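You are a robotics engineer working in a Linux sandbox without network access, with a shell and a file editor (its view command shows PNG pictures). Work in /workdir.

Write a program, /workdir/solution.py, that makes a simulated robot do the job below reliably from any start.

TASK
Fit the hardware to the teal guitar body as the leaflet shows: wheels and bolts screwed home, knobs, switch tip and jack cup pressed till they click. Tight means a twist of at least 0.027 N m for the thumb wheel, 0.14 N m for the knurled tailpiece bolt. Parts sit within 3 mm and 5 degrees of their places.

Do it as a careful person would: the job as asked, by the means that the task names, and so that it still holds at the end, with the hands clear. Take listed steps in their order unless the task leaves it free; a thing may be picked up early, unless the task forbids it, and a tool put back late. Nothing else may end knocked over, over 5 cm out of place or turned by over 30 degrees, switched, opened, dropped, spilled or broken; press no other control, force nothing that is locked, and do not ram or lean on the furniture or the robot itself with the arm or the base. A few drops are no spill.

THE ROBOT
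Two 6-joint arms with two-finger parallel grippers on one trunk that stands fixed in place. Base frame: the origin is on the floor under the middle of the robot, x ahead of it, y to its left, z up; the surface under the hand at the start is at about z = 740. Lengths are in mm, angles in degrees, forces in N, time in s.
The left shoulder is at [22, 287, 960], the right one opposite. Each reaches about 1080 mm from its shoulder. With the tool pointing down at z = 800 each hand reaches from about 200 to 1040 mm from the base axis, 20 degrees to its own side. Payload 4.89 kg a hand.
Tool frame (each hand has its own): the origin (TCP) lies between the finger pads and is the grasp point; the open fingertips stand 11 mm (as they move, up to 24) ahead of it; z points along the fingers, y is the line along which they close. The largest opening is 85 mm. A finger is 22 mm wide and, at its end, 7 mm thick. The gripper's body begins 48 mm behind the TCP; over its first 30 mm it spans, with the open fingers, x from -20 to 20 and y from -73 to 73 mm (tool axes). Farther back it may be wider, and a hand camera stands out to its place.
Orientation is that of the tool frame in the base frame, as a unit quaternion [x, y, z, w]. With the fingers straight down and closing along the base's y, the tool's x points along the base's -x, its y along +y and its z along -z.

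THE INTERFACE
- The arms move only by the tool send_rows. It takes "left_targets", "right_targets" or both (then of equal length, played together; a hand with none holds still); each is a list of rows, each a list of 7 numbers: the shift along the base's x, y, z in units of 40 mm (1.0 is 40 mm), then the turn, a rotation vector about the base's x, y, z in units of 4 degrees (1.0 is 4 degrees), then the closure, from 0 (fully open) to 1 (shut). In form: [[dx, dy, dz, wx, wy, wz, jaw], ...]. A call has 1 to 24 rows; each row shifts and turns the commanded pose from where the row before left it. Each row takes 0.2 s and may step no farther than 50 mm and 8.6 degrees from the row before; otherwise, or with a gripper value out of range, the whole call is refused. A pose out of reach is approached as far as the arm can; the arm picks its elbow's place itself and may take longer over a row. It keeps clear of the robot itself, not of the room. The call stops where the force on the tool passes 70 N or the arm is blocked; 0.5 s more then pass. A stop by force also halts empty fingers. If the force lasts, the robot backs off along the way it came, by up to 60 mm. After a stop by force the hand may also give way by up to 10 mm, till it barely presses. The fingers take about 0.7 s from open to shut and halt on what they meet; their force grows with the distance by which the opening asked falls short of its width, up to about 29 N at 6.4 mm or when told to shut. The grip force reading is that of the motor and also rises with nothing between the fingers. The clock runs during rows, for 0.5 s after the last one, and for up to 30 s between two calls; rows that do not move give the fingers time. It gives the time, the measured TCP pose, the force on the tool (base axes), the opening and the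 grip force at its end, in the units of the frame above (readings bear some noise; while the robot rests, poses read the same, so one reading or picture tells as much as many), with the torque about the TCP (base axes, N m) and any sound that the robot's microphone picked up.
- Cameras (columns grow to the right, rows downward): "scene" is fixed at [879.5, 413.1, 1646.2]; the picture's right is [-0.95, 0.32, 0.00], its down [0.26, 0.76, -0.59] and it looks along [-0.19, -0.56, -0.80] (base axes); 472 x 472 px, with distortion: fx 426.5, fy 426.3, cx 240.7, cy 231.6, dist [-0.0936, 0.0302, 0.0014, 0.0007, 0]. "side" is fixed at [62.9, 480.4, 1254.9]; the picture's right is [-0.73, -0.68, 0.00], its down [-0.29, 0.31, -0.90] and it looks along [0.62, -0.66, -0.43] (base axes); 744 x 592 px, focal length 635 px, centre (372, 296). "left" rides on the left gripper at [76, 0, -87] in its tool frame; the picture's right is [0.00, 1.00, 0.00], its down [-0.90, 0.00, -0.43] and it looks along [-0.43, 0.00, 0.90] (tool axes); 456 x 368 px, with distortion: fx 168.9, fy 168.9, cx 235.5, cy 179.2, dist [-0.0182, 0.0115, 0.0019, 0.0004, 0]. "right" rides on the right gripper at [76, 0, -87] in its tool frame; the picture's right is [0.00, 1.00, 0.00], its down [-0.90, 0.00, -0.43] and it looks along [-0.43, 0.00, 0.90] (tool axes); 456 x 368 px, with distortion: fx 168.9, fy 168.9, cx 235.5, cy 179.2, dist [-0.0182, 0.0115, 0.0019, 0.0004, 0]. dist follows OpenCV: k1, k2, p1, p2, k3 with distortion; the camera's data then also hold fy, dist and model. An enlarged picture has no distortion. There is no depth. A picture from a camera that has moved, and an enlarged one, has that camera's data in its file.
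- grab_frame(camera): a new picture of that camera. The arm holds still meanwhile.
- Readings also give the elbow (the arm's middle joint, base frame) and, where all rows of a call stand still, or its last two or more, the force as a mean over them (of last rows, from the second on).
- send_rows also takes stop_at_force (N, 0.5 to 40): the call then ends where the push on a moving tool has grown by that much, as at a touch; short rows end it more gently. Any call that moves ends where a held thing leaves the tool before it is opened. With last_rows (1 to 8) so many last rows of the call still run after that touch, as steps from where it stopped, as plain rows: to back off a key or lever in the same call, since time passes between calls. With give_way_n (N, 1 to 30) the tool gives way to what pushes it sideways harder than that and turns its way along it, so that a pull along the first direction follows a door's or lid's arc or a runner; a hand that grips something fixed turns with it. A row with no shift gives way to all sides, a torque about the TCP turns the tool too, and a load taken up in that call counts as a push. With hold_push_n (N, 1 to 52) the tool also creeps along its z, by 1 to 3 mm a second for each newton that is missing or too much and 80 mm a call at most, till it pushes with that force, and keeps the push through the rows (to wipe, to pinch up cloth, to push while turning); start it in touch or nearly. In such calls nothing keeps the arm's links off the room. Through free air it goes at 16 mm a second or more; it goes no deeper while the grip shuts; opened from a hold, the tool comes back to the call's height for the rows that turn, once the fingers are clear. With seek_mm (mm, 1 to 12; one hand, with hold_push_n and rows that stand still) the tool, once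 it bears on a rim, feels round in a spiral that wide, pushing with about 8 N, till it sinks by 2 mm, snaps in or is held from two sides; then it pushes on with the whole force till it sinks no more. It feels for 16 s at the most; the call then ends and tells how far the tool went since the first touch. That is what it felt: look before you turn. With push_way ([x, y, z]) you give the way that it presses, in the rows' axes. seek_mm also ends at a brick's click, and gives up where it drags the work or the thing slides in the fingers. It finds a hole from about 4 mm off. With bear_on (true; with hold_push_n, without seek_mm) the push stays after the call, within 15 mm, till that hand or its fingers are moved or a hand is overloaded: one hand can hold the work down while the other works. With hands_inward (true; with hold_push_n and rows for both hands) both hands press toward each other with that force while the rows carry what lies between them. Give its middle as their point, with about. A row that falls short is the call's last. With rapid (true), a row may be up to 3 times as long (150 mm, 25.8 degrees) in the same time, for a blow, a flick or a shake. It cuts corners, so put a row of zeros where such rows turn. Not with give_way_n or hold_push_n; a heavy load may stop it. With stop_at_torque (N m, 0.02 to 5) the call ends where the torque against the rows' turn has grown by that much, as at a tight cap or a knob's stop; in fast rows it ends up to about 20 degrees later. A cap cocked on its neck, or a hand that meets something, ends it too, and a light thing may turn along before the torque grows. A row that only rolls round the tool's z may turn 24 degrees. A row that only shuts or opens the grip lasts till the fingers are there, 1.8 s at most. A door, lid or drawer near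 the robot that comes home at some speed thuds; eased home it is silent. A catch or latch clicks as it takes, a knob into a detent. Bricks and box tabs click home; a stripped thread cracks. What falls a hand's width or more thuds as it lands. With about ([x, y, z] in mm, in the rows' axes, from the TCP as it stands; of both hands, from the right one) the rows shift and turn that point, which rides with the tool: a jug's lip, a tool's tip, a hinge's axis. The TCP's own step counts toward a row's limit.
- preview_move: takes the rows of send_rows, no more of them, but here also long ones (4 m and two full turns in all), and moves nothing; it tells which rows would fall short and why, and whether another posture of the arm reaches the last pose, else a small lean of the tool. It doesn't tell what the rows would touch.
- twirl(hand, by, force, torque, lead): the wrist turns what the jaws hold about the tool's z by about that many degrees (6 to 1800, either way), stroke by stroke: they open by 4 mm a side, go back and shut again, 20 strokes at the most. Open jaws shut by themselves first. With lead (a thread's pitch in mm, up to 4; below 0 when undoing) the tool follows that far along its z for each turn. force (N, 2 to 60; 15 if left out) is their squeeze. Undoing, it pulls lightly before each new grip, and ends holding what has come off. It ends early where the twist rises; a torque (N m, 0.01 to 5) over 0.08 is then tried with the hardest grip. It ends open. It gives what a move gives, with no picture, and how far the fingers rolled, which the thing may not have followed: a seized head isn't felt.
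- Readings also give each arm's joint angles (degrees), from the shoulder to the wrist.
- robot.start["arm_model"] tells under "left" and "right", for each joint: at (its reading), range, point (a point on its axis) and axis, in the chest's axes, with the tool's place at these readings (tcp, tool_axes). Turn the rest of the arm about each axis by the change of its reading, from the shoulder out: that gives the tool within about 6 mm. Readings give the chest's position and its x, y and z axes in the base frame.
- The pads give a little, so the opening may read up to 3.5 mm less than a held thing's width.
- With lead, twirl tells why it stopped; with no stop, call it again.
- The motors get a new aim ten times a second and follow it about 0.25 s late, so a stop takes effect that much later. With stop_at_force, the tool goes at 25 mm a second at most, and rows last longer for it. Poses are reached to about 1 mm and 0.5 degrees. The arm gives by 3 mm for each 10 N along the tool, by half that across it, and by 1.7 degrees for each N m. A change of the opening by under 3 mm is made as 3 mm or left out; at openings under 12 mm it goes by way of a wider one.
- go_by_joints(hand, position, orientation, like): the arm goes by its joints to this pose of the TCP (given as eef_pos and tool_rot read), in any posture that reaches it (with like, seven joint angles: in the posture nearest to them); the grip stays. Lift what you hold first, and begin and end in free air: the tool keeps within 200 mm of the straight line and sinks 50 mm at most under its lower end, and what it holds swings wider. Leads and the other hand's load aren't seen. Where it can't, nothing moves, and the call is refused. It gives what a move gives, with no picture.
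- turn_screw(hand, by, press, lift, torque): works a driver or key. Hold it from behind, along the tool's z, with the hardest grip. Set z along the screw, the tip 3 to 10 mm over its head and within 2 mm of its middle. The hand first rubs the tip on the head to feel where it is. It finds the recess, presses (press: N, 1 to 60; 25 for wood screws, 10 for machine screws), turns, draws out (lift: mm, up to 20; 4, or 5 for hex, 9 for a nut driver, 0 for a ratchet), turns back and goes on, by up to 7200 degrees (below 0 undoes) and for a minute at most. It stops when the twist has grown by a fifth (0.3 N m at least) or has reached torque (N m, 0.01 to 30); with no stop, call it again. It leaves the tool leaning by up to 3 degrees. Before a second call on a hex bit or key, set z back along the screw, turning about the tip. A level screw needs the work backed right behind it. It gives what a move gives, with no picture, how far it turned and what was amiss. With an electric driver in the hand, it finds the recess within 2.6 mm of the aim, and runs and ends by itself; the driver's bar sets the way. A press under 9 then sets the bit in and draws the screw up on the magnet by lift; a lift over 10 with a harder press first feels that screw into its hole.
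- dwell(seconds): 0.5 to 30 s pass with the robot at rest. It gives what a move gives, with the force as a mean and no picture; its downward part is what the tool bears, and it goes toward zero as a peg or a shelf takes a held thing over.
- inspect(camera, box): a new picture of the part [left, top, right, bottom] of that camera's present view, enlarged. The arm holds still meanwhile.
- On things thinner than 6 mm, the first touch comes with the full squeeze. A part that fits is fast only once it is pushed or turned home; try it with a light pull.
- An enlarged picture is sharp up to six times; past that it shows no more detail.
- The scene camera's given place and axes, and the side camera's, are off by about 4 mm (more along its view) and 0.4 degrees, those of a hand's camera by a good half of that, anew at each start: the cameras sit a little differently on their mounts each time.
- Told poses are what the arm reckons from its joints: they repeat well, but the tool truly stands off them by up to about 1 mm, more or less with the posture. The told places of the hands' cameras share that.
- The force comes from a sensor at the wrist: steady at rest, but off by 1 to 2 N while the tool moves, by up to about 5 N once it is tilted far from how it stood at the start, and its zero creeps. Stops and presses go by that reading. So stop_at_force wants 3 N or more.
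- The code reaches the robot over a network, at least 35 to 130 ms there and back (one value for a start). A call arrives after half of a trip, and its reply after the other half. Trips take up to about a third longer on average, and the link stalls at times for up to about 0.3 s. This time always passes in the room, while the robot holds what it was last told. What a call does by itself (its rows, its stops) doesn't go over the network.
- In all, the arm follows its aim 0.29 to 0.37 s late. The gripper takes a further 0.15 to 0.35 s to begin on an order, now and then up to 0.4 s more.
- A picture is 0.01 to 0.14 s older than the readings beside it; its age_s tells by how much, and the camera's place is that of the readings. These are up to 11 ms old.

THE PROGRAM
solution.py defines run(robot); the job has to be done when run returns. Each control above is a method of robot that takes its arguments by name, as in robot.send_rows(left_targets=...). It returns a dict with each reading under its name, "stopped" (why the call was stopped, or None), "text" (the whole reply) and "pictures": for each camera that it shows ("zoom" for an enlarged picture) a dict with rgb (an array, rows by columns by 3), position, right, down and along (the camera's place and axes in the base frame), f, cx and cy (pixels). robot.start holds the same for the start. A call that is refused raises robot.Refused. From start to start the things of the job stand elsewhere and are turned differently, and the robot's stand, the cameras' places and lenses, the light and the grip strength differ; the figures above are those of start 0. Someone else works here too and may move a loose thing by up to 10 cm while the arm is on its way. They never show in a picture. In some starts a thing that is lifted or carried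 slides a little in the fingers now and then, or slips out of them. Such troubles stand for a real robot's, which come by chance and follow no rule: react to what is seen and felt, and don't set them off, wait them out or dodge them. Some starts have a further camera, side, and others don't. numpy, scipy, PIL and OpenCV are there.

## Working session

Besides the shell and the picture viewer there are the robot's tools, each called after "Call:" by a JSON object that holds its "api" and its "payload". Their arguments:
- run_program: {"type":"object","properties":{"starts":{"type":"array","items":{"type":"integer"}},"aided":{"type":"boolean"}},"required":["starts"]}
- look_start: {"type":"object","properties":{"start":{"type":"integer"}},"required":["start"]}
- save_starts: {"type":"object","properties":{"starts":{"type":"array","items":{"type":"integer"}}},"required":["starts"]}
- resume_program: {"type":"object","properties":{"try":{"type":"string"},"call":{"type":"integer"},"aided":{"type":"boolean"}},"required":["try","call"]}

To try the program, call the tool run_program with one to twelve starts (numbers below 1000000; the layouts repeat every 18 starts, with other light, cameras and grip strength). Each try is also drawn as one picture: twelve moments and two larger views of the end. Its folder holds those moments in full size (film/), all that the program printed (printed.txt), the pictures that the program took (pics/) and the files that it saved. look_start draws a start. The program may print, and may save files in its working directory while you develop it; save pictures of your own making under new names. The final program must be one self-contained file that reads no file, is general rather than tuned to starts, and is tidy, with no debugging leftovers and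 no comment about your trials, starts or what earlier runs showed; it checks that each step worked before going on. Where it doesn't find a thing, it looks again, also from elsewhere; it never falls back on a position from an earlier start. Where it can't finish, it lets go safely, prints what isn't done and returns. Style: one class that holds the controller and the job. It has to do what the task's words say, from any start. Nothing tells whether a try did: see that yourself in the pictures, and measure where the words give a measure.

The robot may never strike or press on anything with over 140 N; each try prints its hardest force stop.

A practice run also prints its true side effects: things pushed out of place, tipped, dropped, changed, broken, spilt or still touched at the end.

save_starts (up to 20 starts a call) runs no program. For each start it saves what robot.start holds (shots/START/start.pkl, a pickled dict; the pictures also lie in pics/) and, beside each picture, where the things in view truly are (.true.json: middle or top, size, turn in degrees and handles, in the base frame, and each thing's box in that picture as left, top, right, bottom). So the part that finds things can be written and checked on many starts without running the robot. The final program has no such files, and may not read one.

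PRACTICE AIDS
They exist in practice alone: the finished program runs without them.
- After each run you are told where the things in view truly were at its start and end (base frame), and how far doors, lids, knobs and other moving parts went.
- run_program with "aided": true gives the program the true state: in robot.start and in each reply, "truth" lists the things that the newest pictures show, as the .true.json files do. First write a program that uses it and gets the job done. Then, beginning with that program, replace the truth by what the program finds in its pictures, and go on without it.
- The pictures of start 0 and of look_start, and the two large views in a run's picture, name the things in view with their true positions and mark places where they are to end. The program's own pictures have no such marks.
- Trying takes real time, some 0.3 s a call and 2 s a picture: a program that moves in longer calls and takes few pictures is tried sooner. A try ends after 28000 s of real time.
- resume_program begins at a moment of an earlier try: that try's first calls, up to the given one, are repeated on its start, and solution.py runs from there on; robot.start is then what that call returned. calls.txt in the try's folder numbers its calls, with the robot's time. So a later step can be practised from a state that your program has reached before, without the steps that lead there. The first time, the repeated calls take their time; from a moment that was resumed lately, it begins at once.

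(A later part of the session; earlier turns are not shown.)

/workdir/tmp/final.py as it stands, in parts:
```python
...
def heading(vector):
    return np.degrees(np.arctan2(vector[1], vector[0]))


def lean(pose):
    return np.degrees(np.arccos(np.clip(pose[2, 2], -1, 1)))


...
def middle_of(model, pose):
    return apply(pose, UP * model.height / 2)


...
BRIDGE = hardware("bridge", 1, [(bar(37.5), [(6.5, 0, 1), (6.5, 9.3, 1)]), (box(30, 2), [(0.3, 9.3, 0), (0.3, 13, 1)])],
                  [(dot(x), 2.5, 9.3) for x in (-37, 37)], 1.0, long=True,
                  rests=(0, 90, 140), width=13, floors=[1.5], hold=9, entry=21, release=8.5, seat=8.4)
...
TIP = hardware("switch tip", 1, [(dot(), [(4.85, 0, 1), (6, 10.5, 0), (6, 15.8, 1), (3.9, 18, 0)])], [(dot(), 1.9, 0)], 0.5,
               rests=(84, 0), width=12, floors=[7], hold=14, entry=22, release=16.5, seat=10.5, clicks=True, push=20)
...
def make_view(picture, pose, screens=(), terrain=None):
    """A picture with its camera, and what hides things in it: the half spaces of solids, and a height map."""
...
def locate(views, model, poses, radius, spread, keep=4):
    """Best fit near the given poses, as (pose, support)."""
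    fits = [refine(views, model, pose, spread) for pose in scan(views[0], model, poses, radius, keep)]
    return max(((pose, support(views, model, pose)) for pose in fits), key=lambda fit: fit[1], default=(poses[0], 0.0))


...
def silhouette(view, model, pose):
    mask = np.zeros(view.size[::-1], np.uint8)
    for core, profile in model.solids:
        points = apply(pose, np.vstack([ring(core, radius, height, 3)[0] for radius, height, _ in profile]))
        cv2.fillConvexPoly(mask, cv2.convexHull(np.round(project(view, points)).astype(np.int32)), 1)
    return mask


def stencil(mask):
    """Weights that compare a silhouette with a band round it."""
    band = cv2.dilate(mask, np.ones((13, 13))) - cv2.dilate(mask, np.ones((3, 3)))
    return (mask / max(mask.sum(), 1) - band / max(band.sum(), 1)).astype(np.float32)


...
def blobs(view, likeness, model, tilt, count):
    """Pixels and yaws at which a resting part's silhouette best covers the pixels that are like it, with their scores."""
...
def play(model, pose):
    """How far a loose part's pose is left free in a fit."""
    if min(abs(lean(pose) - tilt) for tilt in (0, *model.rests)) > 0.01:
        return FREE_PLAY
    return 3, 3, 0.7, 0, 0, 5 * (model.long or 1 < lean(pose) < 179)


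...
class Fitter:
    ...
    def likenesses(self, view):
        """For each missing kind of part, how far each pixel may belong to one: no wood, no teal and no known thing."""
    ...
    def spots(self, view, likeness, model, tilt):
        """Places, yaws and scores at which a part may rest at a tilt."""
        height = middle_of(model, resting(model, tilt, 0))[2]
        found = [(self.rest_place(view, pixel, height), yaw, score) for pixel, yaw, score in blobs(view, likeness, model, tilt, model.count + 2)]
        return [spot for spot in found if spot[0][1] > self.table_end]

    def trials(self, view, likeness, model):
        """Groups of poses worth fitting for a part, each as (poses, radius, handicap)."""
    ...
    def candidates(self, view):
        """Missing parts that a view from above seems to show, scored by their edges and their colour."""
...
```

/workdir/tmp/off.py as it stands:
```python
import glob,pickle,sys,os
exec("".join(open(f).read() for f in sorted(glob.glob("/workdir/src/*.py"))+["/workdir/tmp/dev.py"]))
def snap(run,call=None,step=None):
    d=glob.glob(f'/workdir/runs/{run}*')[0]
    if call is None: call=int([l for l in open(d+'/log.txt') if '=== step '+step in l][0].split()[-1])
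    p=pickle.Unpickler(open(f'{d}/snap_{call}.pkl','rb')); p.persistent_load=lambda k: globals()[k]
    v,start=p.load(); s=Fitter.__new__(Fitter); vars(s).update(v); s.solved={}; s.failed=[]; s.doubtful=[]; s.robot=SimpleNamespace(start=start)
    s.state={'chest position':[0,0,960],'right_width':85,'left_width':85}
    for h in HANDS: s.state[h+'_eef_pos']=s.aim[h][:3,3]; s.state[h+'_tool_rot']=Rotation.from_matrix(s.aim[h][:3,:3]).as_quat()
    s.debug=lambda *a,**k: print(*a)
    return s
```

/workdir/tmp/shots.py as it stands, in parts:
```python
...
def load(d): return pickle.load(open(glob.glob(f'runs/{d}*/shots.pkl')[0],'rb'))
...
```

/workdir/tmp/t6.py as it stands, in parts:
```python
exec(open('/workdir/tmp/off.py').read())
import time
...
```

View /workdir/tmp/a.png

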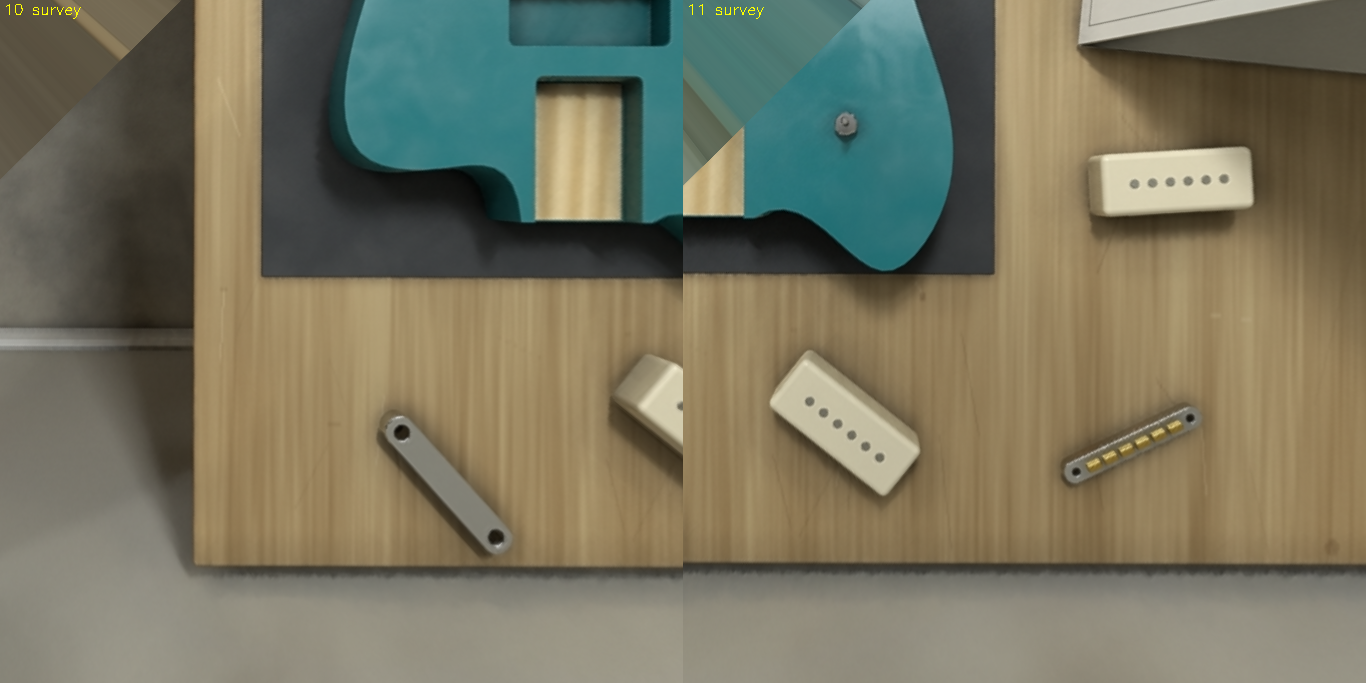

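```bash
cd /workdir; cat tmp/t6.py | head -30; cat > tmp/t12.py <<'E'
exec(open('/workdir/tmp/off.py').read())
def view_of(e): return make_view(dict(rgb=e['rgb'],f=e['focal'],cx=e['centre'][0],cy=e['centre'][1]),e['pose'],e['screens'])
S=pickle.load(open('runs/032_start233/shots.pkl','rb'))
ims=[]
for idx,call in ((11,None),)+tuple((i,290) for i,e in enumerate(S) if e['name']=='survey' and 40<i<80 and e['pose'][0,3]>650 and e['pose'][1,3]<-300):
    s=snap('032_start233',call or 52); v=view_of(S[idx])
    if call is None: s.loose=[]
    for model,like in s.likenesses(v):
        if model is BRIDGE:
            for tilt in model.rests: print(idx,tilt,[(p.round(),y,round(float(sc),2)) for p,y,sc in s.spots(v,like,model,tilt)], blobs(v,like,model,tilt,8))
            ims.append(np.hstack([v.rgb[...,::-1],np.repeat((like*255).astype(np.uint8)[...,None],3,2)]))
cv2.imwrite('tmp/a.png',cv2.resize(np.vstack(ims),None,fx=.8,fy=.8))
E
python tmp/t12.py
```

```text
exec(open('/workdir/tmp/off.py').read())
import time
from multiprocessing import Pool
def view_of(e,terrain=None): return make_view(dict(rgb=e['rgb'],f=e['focal'],cx=e['centre'][0],cy=e['centre'][1]),e['pose'],e['screens'],terrain)
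def world(e):
    s=Fitter.__new__(Fitter); s.body,s.mat,s.tray,s.leaflet,s.table_end=e['world']; s.fitted=[(at,globals()[m]) for at,m in e['fitted']]
    s.loose=[SimpleNamespace(pose=p,model=globals()[m]) for p,m in e['loose']]; s.debug=lambda *a,**k:None; return s
def truth(e,m,c):
    T=[t for t in e['truth'] or [] if m.name.split()[-1] in t['name'] and 'centre' in t and not (m is TAILPIECE and 'bolt' in t['name'])]
    return min(T,key=lambda t:norm(np.array(t['centre'])[:2]-c[:2]))
def job(a):
    d,i=a; S=pickle.load(open(d+'/shots.pkl','rb')); e=S[i]; m=globals()[e['fits'][0][0]]; c=middle_of(m,e['fits'][0][1]); t0=time.time()
    j=max(k for k in range(i) if S[k]['name'].startswith('survey')); s=world(e); top=view_of(S[j]); ter=s.terrain()
    views=[view_of(x,ter) for x in S[i:i+2] if x['name'].startswith('examine') and x['fits'][0][1] is e['fits'][0][1]]
    sus=[p for p in s.suspects(top) if p.model is m and norm((middle_of(m,p.pose)-c)[:2])<30]
    if not sus: return f"{d[9:]} {i} {m.name} no suspect"
    p=max(sus,key=lambda p:p.score); pose,sc=fit_fallen(top,views,m,[p.pose]+p.others); c=middle_of(m,pose); t=truth(e,m,c)
    return f"{d[9:]} {i} {m.name} sus {p.score:.2f} err {(c-t['centre']).round(1)} lean {lean(pose):.0f}/{t.get('tilt')} sc {sc:.2f} {time.time()-t0:.0f}s"
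if __name__=='__main__':
    jobs=[]
    for d in sorted(sum((glob.glob('runs/'+a+'*') for a in sys.argv[1:]),[])):
        S=pickle.load(open(d+'/shots.pkl','rb'))
        jobs+=[(d,i) for i,e in enumerate(S) if e['name'].startswith('examine') and not (S[i-1]['name'].startswith('examine') and S[i-1]['fits'][0][1] is e['fits'][0][1])]
    for r in Pool(os.cpu_count()).imap(job,jobs): print(r,flush=True)
11 0 [(array([ 683., -502.,  740.]), 140, 0.53), (array([ 886., -336.,  740.]), 0, 0.49), (array([ 860., -503.,  740.]), 30, 0.47)] [((np.int64(149), np.int64(441)), 140, np.float32(0.53387785)), ((np.int64(493), np.int64(160)), 0, np.float32(0.48850173)), ((np.int64(449), np.int64(443)), 30, np.float32(0.47181106)), ((np.int64(302), np.int64(7)), 90, np.float32(0.45831415)), ((np.int64(176), np.int64(406)), 140, np.float32(0.41636047)), ((np.int64(302), np.int64(52)), 90, np.float32(0.40460816)), ((np.int64(477), np.int64(201)), 0, np.float32(0.4044888)), ((np.int64(0), np.int64(263)), 0, np.float32(0.36537865))]
11 90 [(array([ 684., -502.,  740.]), 140, 0.54), (array([ 887., -360.,  740.]), 0, 0.47), (array([ 861., -503.,  740.]), 30, 0.46)] [((np.int64(150), np.int64(441)), 140, np.float32(0.54268354)), ((np.int64(494), np.int64(201)), 0, np.float32(0.47082087)), ((np.int64(450), np.int64(443)), 30, np.float32(0.46138027)), ((np.int64(177), np.int64(406)), 140, np.float32(0.4221453)), ((np.int64(515), np.int64(160)), 0, np.float32(0.40874133)), ((np.int64(471), np.int64(161)), 0, np.float32(0.38718525)), ((np.int64(302), np.int64(8)), 90, np.float32(0.36689016)), ((np.int64(116), np.int64(413)), 140, np.float32(0.3554216))]
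11 140 [(array([ 685., -500.,  740.]), 140, 0.55), (array([ 861., -505.,  740.]), 30, 0.52), (array([ 886., -339.,  740.]), 0, 0.51)] [((np.int64(152), np.int64(437)), 140, np.float32(0.5531363)), ((np.int64(450), np.int64(446)), 30, np.float32(0.51876986)), ((np.int64(493), np.int64(165)), 0, np.float32(0.5134184)), ((np.int64(301), np.int64(7)), 90, np.float32(0.46586564)), ((np.int64(301), np.int64(52)), 90, np.float32(0.3996765)), ((np.int64(466), np.int64(200)), 0, np.float32(0.37273937)), ((np.int64(411), np.int64(467)), 30, np.float32(0.34633207)), ((np.int64(679), np.int64(582)), 0, np.float32(0.34350285))]
48 0 [(array([ 773., -245.,  743.]), 90, 0.41), (array([ 868., -500.,  740.]), 20, 0.39), (array([ 773., -271.,  743.]), 90, 0.37)] [((np.int64(303), np.int64(5)), 90, np.float32(0.41109332)), ((np.int64(462), np.int64(438)), 20, np.float32(0.39090806)), ((np.int64(303), np.int64(50)), 90, np.float32(0.37161463)), ((np.int64(660), np.int64(583)), 0, np.float32(0.35041404)), ((np.int64(345), np.int64(581)), 0, np.float32(0.3467884)), ((np.int64(291), np.int64(581)), 0, np.float32(0.3432163)), ((np.int64(597), np.int64(583)), 0, np.float32(0.34077358)), ((np.int64(552), np.int64(583)), 0, np.float32(0.33693668))]
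48 90 [(array([ 868., -500.,  740.]), 20, 0.42)] [((np.int64(462), np.int64(438)), 20, np.float32(0.41620916)), ((np.int64(674), np.int64(584)), 0, np.float32(0.36941534)), ((np.int64(629), np.int64(584)), 0, np.float32(0.35855964)), ((np.int64(341), np.int64(581)), 0, np.float32(0.35577914)), ((np.int64(585), np.int64(583)), 0, np.float32(0.3536676)), ((np.int64(292), np.int64(581)), 0, np.float32(0.35259715)), ((np.int64(536), np.int64(583)), 0, np.float32(0.34379295)), ((np.int64(386), np.int64(581)), 0, np.float32(0.34120646))]
48 140 [(array([ 773., -244.,  743.]), 90, 0.43), (array([ 865., -502.,  740.]), 20, 0.41), (array([ 773., -271.,  743.]), 90, 0.38)] [((np.int64(302), np.int64(4)), 90, np.float32(0.42675737)), ((np.int64(458), np.int64(442)), 20, np.float32(0.405322)), ((np.int64(302), np.int64(49)), 90, np.float32(0.37605774)), ((np.int64(661), np.int64(588)), 0, np.float32(0.345548)), ((np.int64(344), np.int64(586)), 0, np.float32(0.34521976)), ((np.int64(291), np.int64(585)), 0, np.float32(0.34151065)), ((np.int64(596), np.int64(588)), 0, np.float32(0.3346426)), ((np.int64(39), np.int64(584)), 0, np.float32(0.33266088))]
```

View /workdir/tmp/a.png

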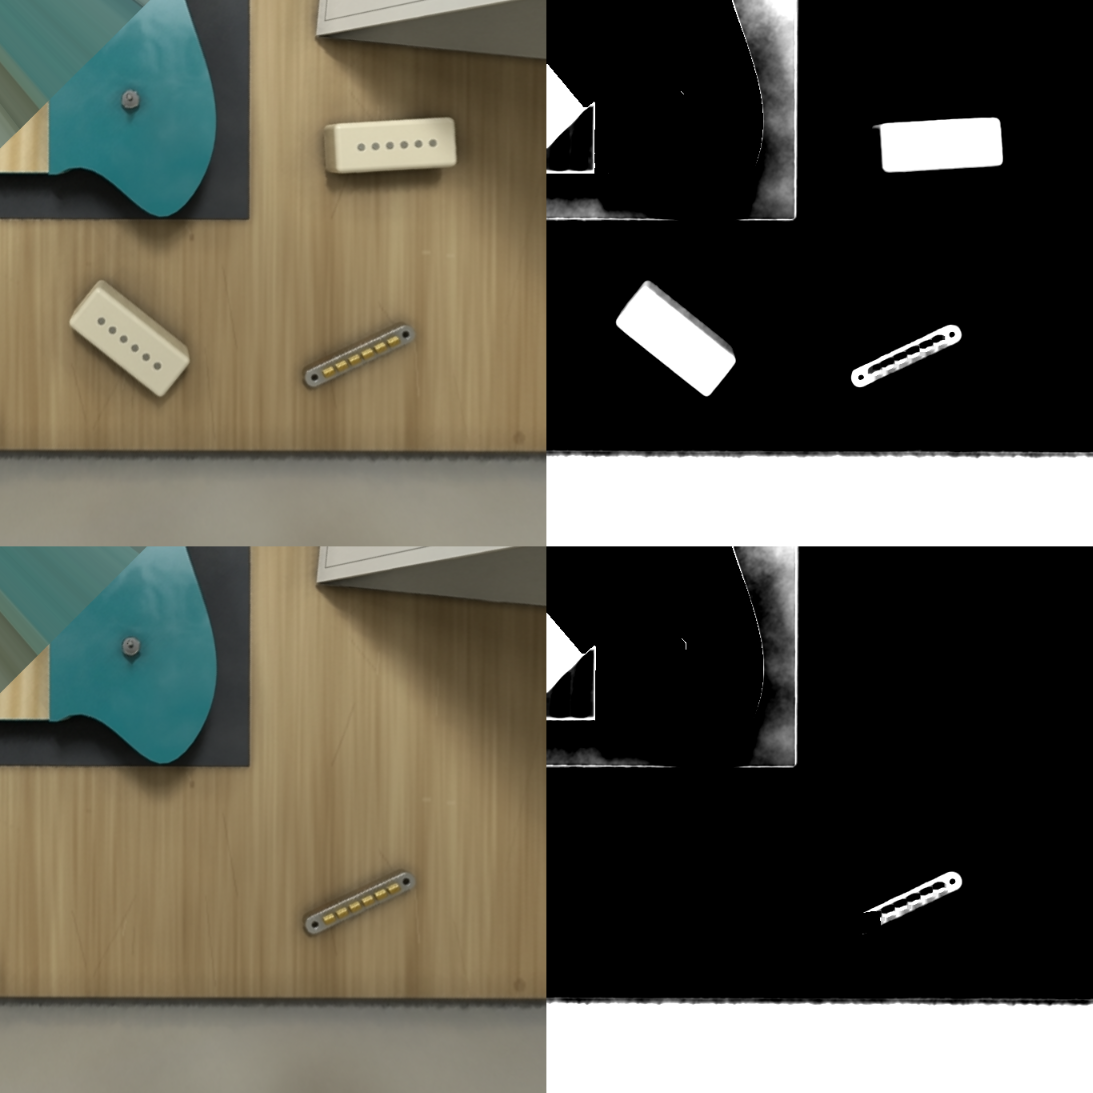

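```bash
cd /workdir; grep -h "enter" runs/032_start233/log.txt; cat >> tmp/t12.py <<'E'
s=snap('032_start233',52); s.loose=[]; v=view_of(S[11])
for p in sorted(s.candidates(v),key=lambda p:-p.score): print(p.model.name,middle_of(p.model,p.pose),lean(p.pose),heading(p.pose[:3,0]),p.score)
for model,like in s.likenesses(v):
    if model is BRIDGE:
        for poses,radius,h in s.trials(v,like,model):
            pose,score=locate([v],model,poses,radius,play(model,poses[0]),2); print(pose[:3,3],heading(pose[:3,0]),score,(stencil(silhouette(v,model,pose))*like).sum())
E
python tmp/t12.py | tail -n +7; for d in runs/032*; do echo $d $(grep -h "enter.*bridge" $d/log.txt | head -1); done
```

```text
 enter switch ring [581.6  146.09 765.41] 0.0 0.98
 enter jack cup [684.29 120.72 758.97] 0.0 0.84
 enter thumb wheel [629.7  170.95 766.48] 0.0 0.94
 enter tailpiece bolt [744.47 120.53 758.51] 0.0 0.81
 enter tailpiece bolt [744.7  170.39 758.49] 0.0 0.77
 enter pickup [ 691.2  -487.23  753.73] 0.0 1.87
 enter thumb wheel [642.75 132.54 758.43] 0.0 1.86
 enter pickup [ 878.1  -348.67  754.06] 0.0 1.83
 enter orange knob [520.93 226.28 748.01] 0.0 1.73
 enter tailpiece [ 547.66 -523.47  746.22] 0.0 1.71
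 enter orange knob [512.42 152.14 747.97] 0.0 1.69
 enter black knob [615.24 223.28 748.07] 0.0 1.67
 enter black knob [469.56 271.12 748.04] 0.0 1.56
 enter switch tip [ 829.88 -518.68  745.78] 84.0 1.2
 enter pickup [ 846.58 -390.32  754.02] 0.0 2.8
 enter bridge [456.44 509.58 749.55] 169.22 1.24
pickup [ 691.2  -487.23  753.73] 0.0 141.3453534077113 1.8691049300335645
pickup [ 878.1  -348.67  754.06] 0.0 3.3298922786741434 1.8337730693994707
switch tip [ 829.88 -518.68  745.78] 84.0 -166.27118455578244 1.2045450041268468
bridge [ 859.64 -502.69  746.37] 0.0 25.19840565125083 1.1465842187082278
pickup [ 858.14 -349.84  754.09] 0.0 3.39461584999018 1.1075955253839678
switch tip [ 890.49 -489.53  745.81] 84.0 21.440009336323946 1.0866597096916508
pickup [ 907.98 -346.92  754.12] 0.0 3.2942931311178523 1.000187324672285
[ 676.82 -507.49  740.01] 141.36149029573028 0.20919418125872935 0.011689097
[ 884.19 -334.23  740.02] 7.045038293617909 0.16660133037370514 0.37586212
[ 859.64 -502.69  739.87] 25.19840565125083 0.6155436694299684 0.53104055
runs/032_start216 enter bridge [ 512.63 -372.22 746.45] 0.0 1.76
runs/032_start217 enter bridge [ 652.1 -619.28 746.38] 0.0 1.6
runs/032_start219 enter bridge [ 729.63 -599.96 746.39] 0.0 1.41
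runs/032_start221 enter bridge [ 550.4 -530.22 746.46] 0.0 1.75
runs/032_start223 enter bridge [ 555.86 -606.52 746.54] 0.0 1.8
runs/032_start225 enter bridge [ 606.13 -524.81 746.39] 0.0 1.86
runs/032_start228 enter bridge [ 479.45 -548.66 746.54] 0.0 1.76
runs/032_start229 enter bridge [ 530.28 -462.2 746.36] 0.0 1.56
runs/032_start230 enter bridge [ 925.27 -470.55 746.39] 0.0 1.53
runs/032_start231 enter bridge [ 476.86 -683.16 746.37] 0.0 1.82
runs/032_start232 enter bridge [ 567.48 -438.43 746.47] 0.0 1.57
runs/032_start233 enter bridge [456.44 509.58 749.55] 169.22 1.24
```

```bash
cd /workdir; cat > tmp/t12.py <<'E'
exec(open('/workdir/tmp/off.py').read())
def view_of(e): return make_view(dict(rgb=e['rgb'],f=e['focal'],cx=e['centre'][0],cy=e['centre'][1]),e['pose'],e['screens'])
S=pickle.load(open('runs/032_start233/shots.pkl','rb'))
ims=[]
for idx in (12,13,14):
    s=snap('032_start233',52); v=view_of(S[idx]); s.loose=[p for p in s.loose if p.model is not TIP]
    for model,like in s.likenesses(v):
        if model is TIP:
            for poses,radius,h in s.trials(v,like,model):
                pose,score=locate([v],model,poses,radius,play(model,poses[0]),2); print(idx,middle_of(model,pose),lean(pose),score,(stencil(silhouette(v,model,pose))*like).sum())
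            ims.append(np.hstack([v.rgb[...,::-1],np.repeat((like*255).astype(np.uint8)[...,None],3,2)]))
cv2.imwrite('tmp/a.png',cv2.resize(np.vstack(ims[:2]),None,fx=.8,fy=.8))
E
python tmp/t12.py; grep -h "enter" runs/032*/log.txt | awk '$NF<1.45 && $NF>1.0'
```

```text
12 [610.72 141.04 761.81] 84.0 0.5042700272102624 0.6814252
12 [609.63 144.68 764.99] 0.0 0.5617242655044667 0.58668476
13 [609.94 140.04 761.8 ] 84.0 0.5847347381170855 0.55241275
13 [447.94  50.83 748.81] 84.0 0.3452621325750805 0.45714986
13 [260.9  110.07 745.82] 84.0 0.23789972182902533 0.3260664
13 [605.6  142.91 764.96] 0.0 0.3068100357498348 0.3455398
13 [443.73  51.14 752.01] 0.0 0.5402752234863877 0.3739096
13 [265.71 112.55 749.01] 0.0 0.30035608775478645 0.35238189
 enter tailpiece [ 629.85 -509.59  746.18] 0.0 1.32
 enter switch tip [671.65 115.71 761.78] 84.0 1.18
 enter switch tip [784.12  -9.09 761.76] 84.0 1.25
 enter switch tip [762.66   3.34 761.78] 84.0 1.41
 enter bridge [ 729.63 -599.96  746.39] 0.0 1.41
 enter black knob [990.95  93.72 747.76] 0.0 1.36
 enter switch tip [596.64  52.07 761.8 ] 84.0 1.28
 enter switch tip [804.99  17.2  761.8 ] 84.0 1.29
 enter switch tip [714.05  50.83 761.79] 84.0 1.4
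 enter tailpiece [ 504.15 -520.36  746.18] 0.0 1.41
 enter switch tip [620.97 183.74 761.81] 84.0 1.25
 enter tailpiece [ 668.28 -492.82  746.31] 0.0 1.44
 enter switch tip [770.78 145.68 761.82] 84.0 1.37
 enter switch tip [557.61 -84.57 761.79] 84.0 1.32
 enter tailpiece [ 546.63 -510.9   746.2 ] 0.0 1.43
 enter switch tip [ 829.88 -518.68  745.78] 84.0 1.2
 enter bridge [456.44 509.58 749.55] 169.22 1.24
```

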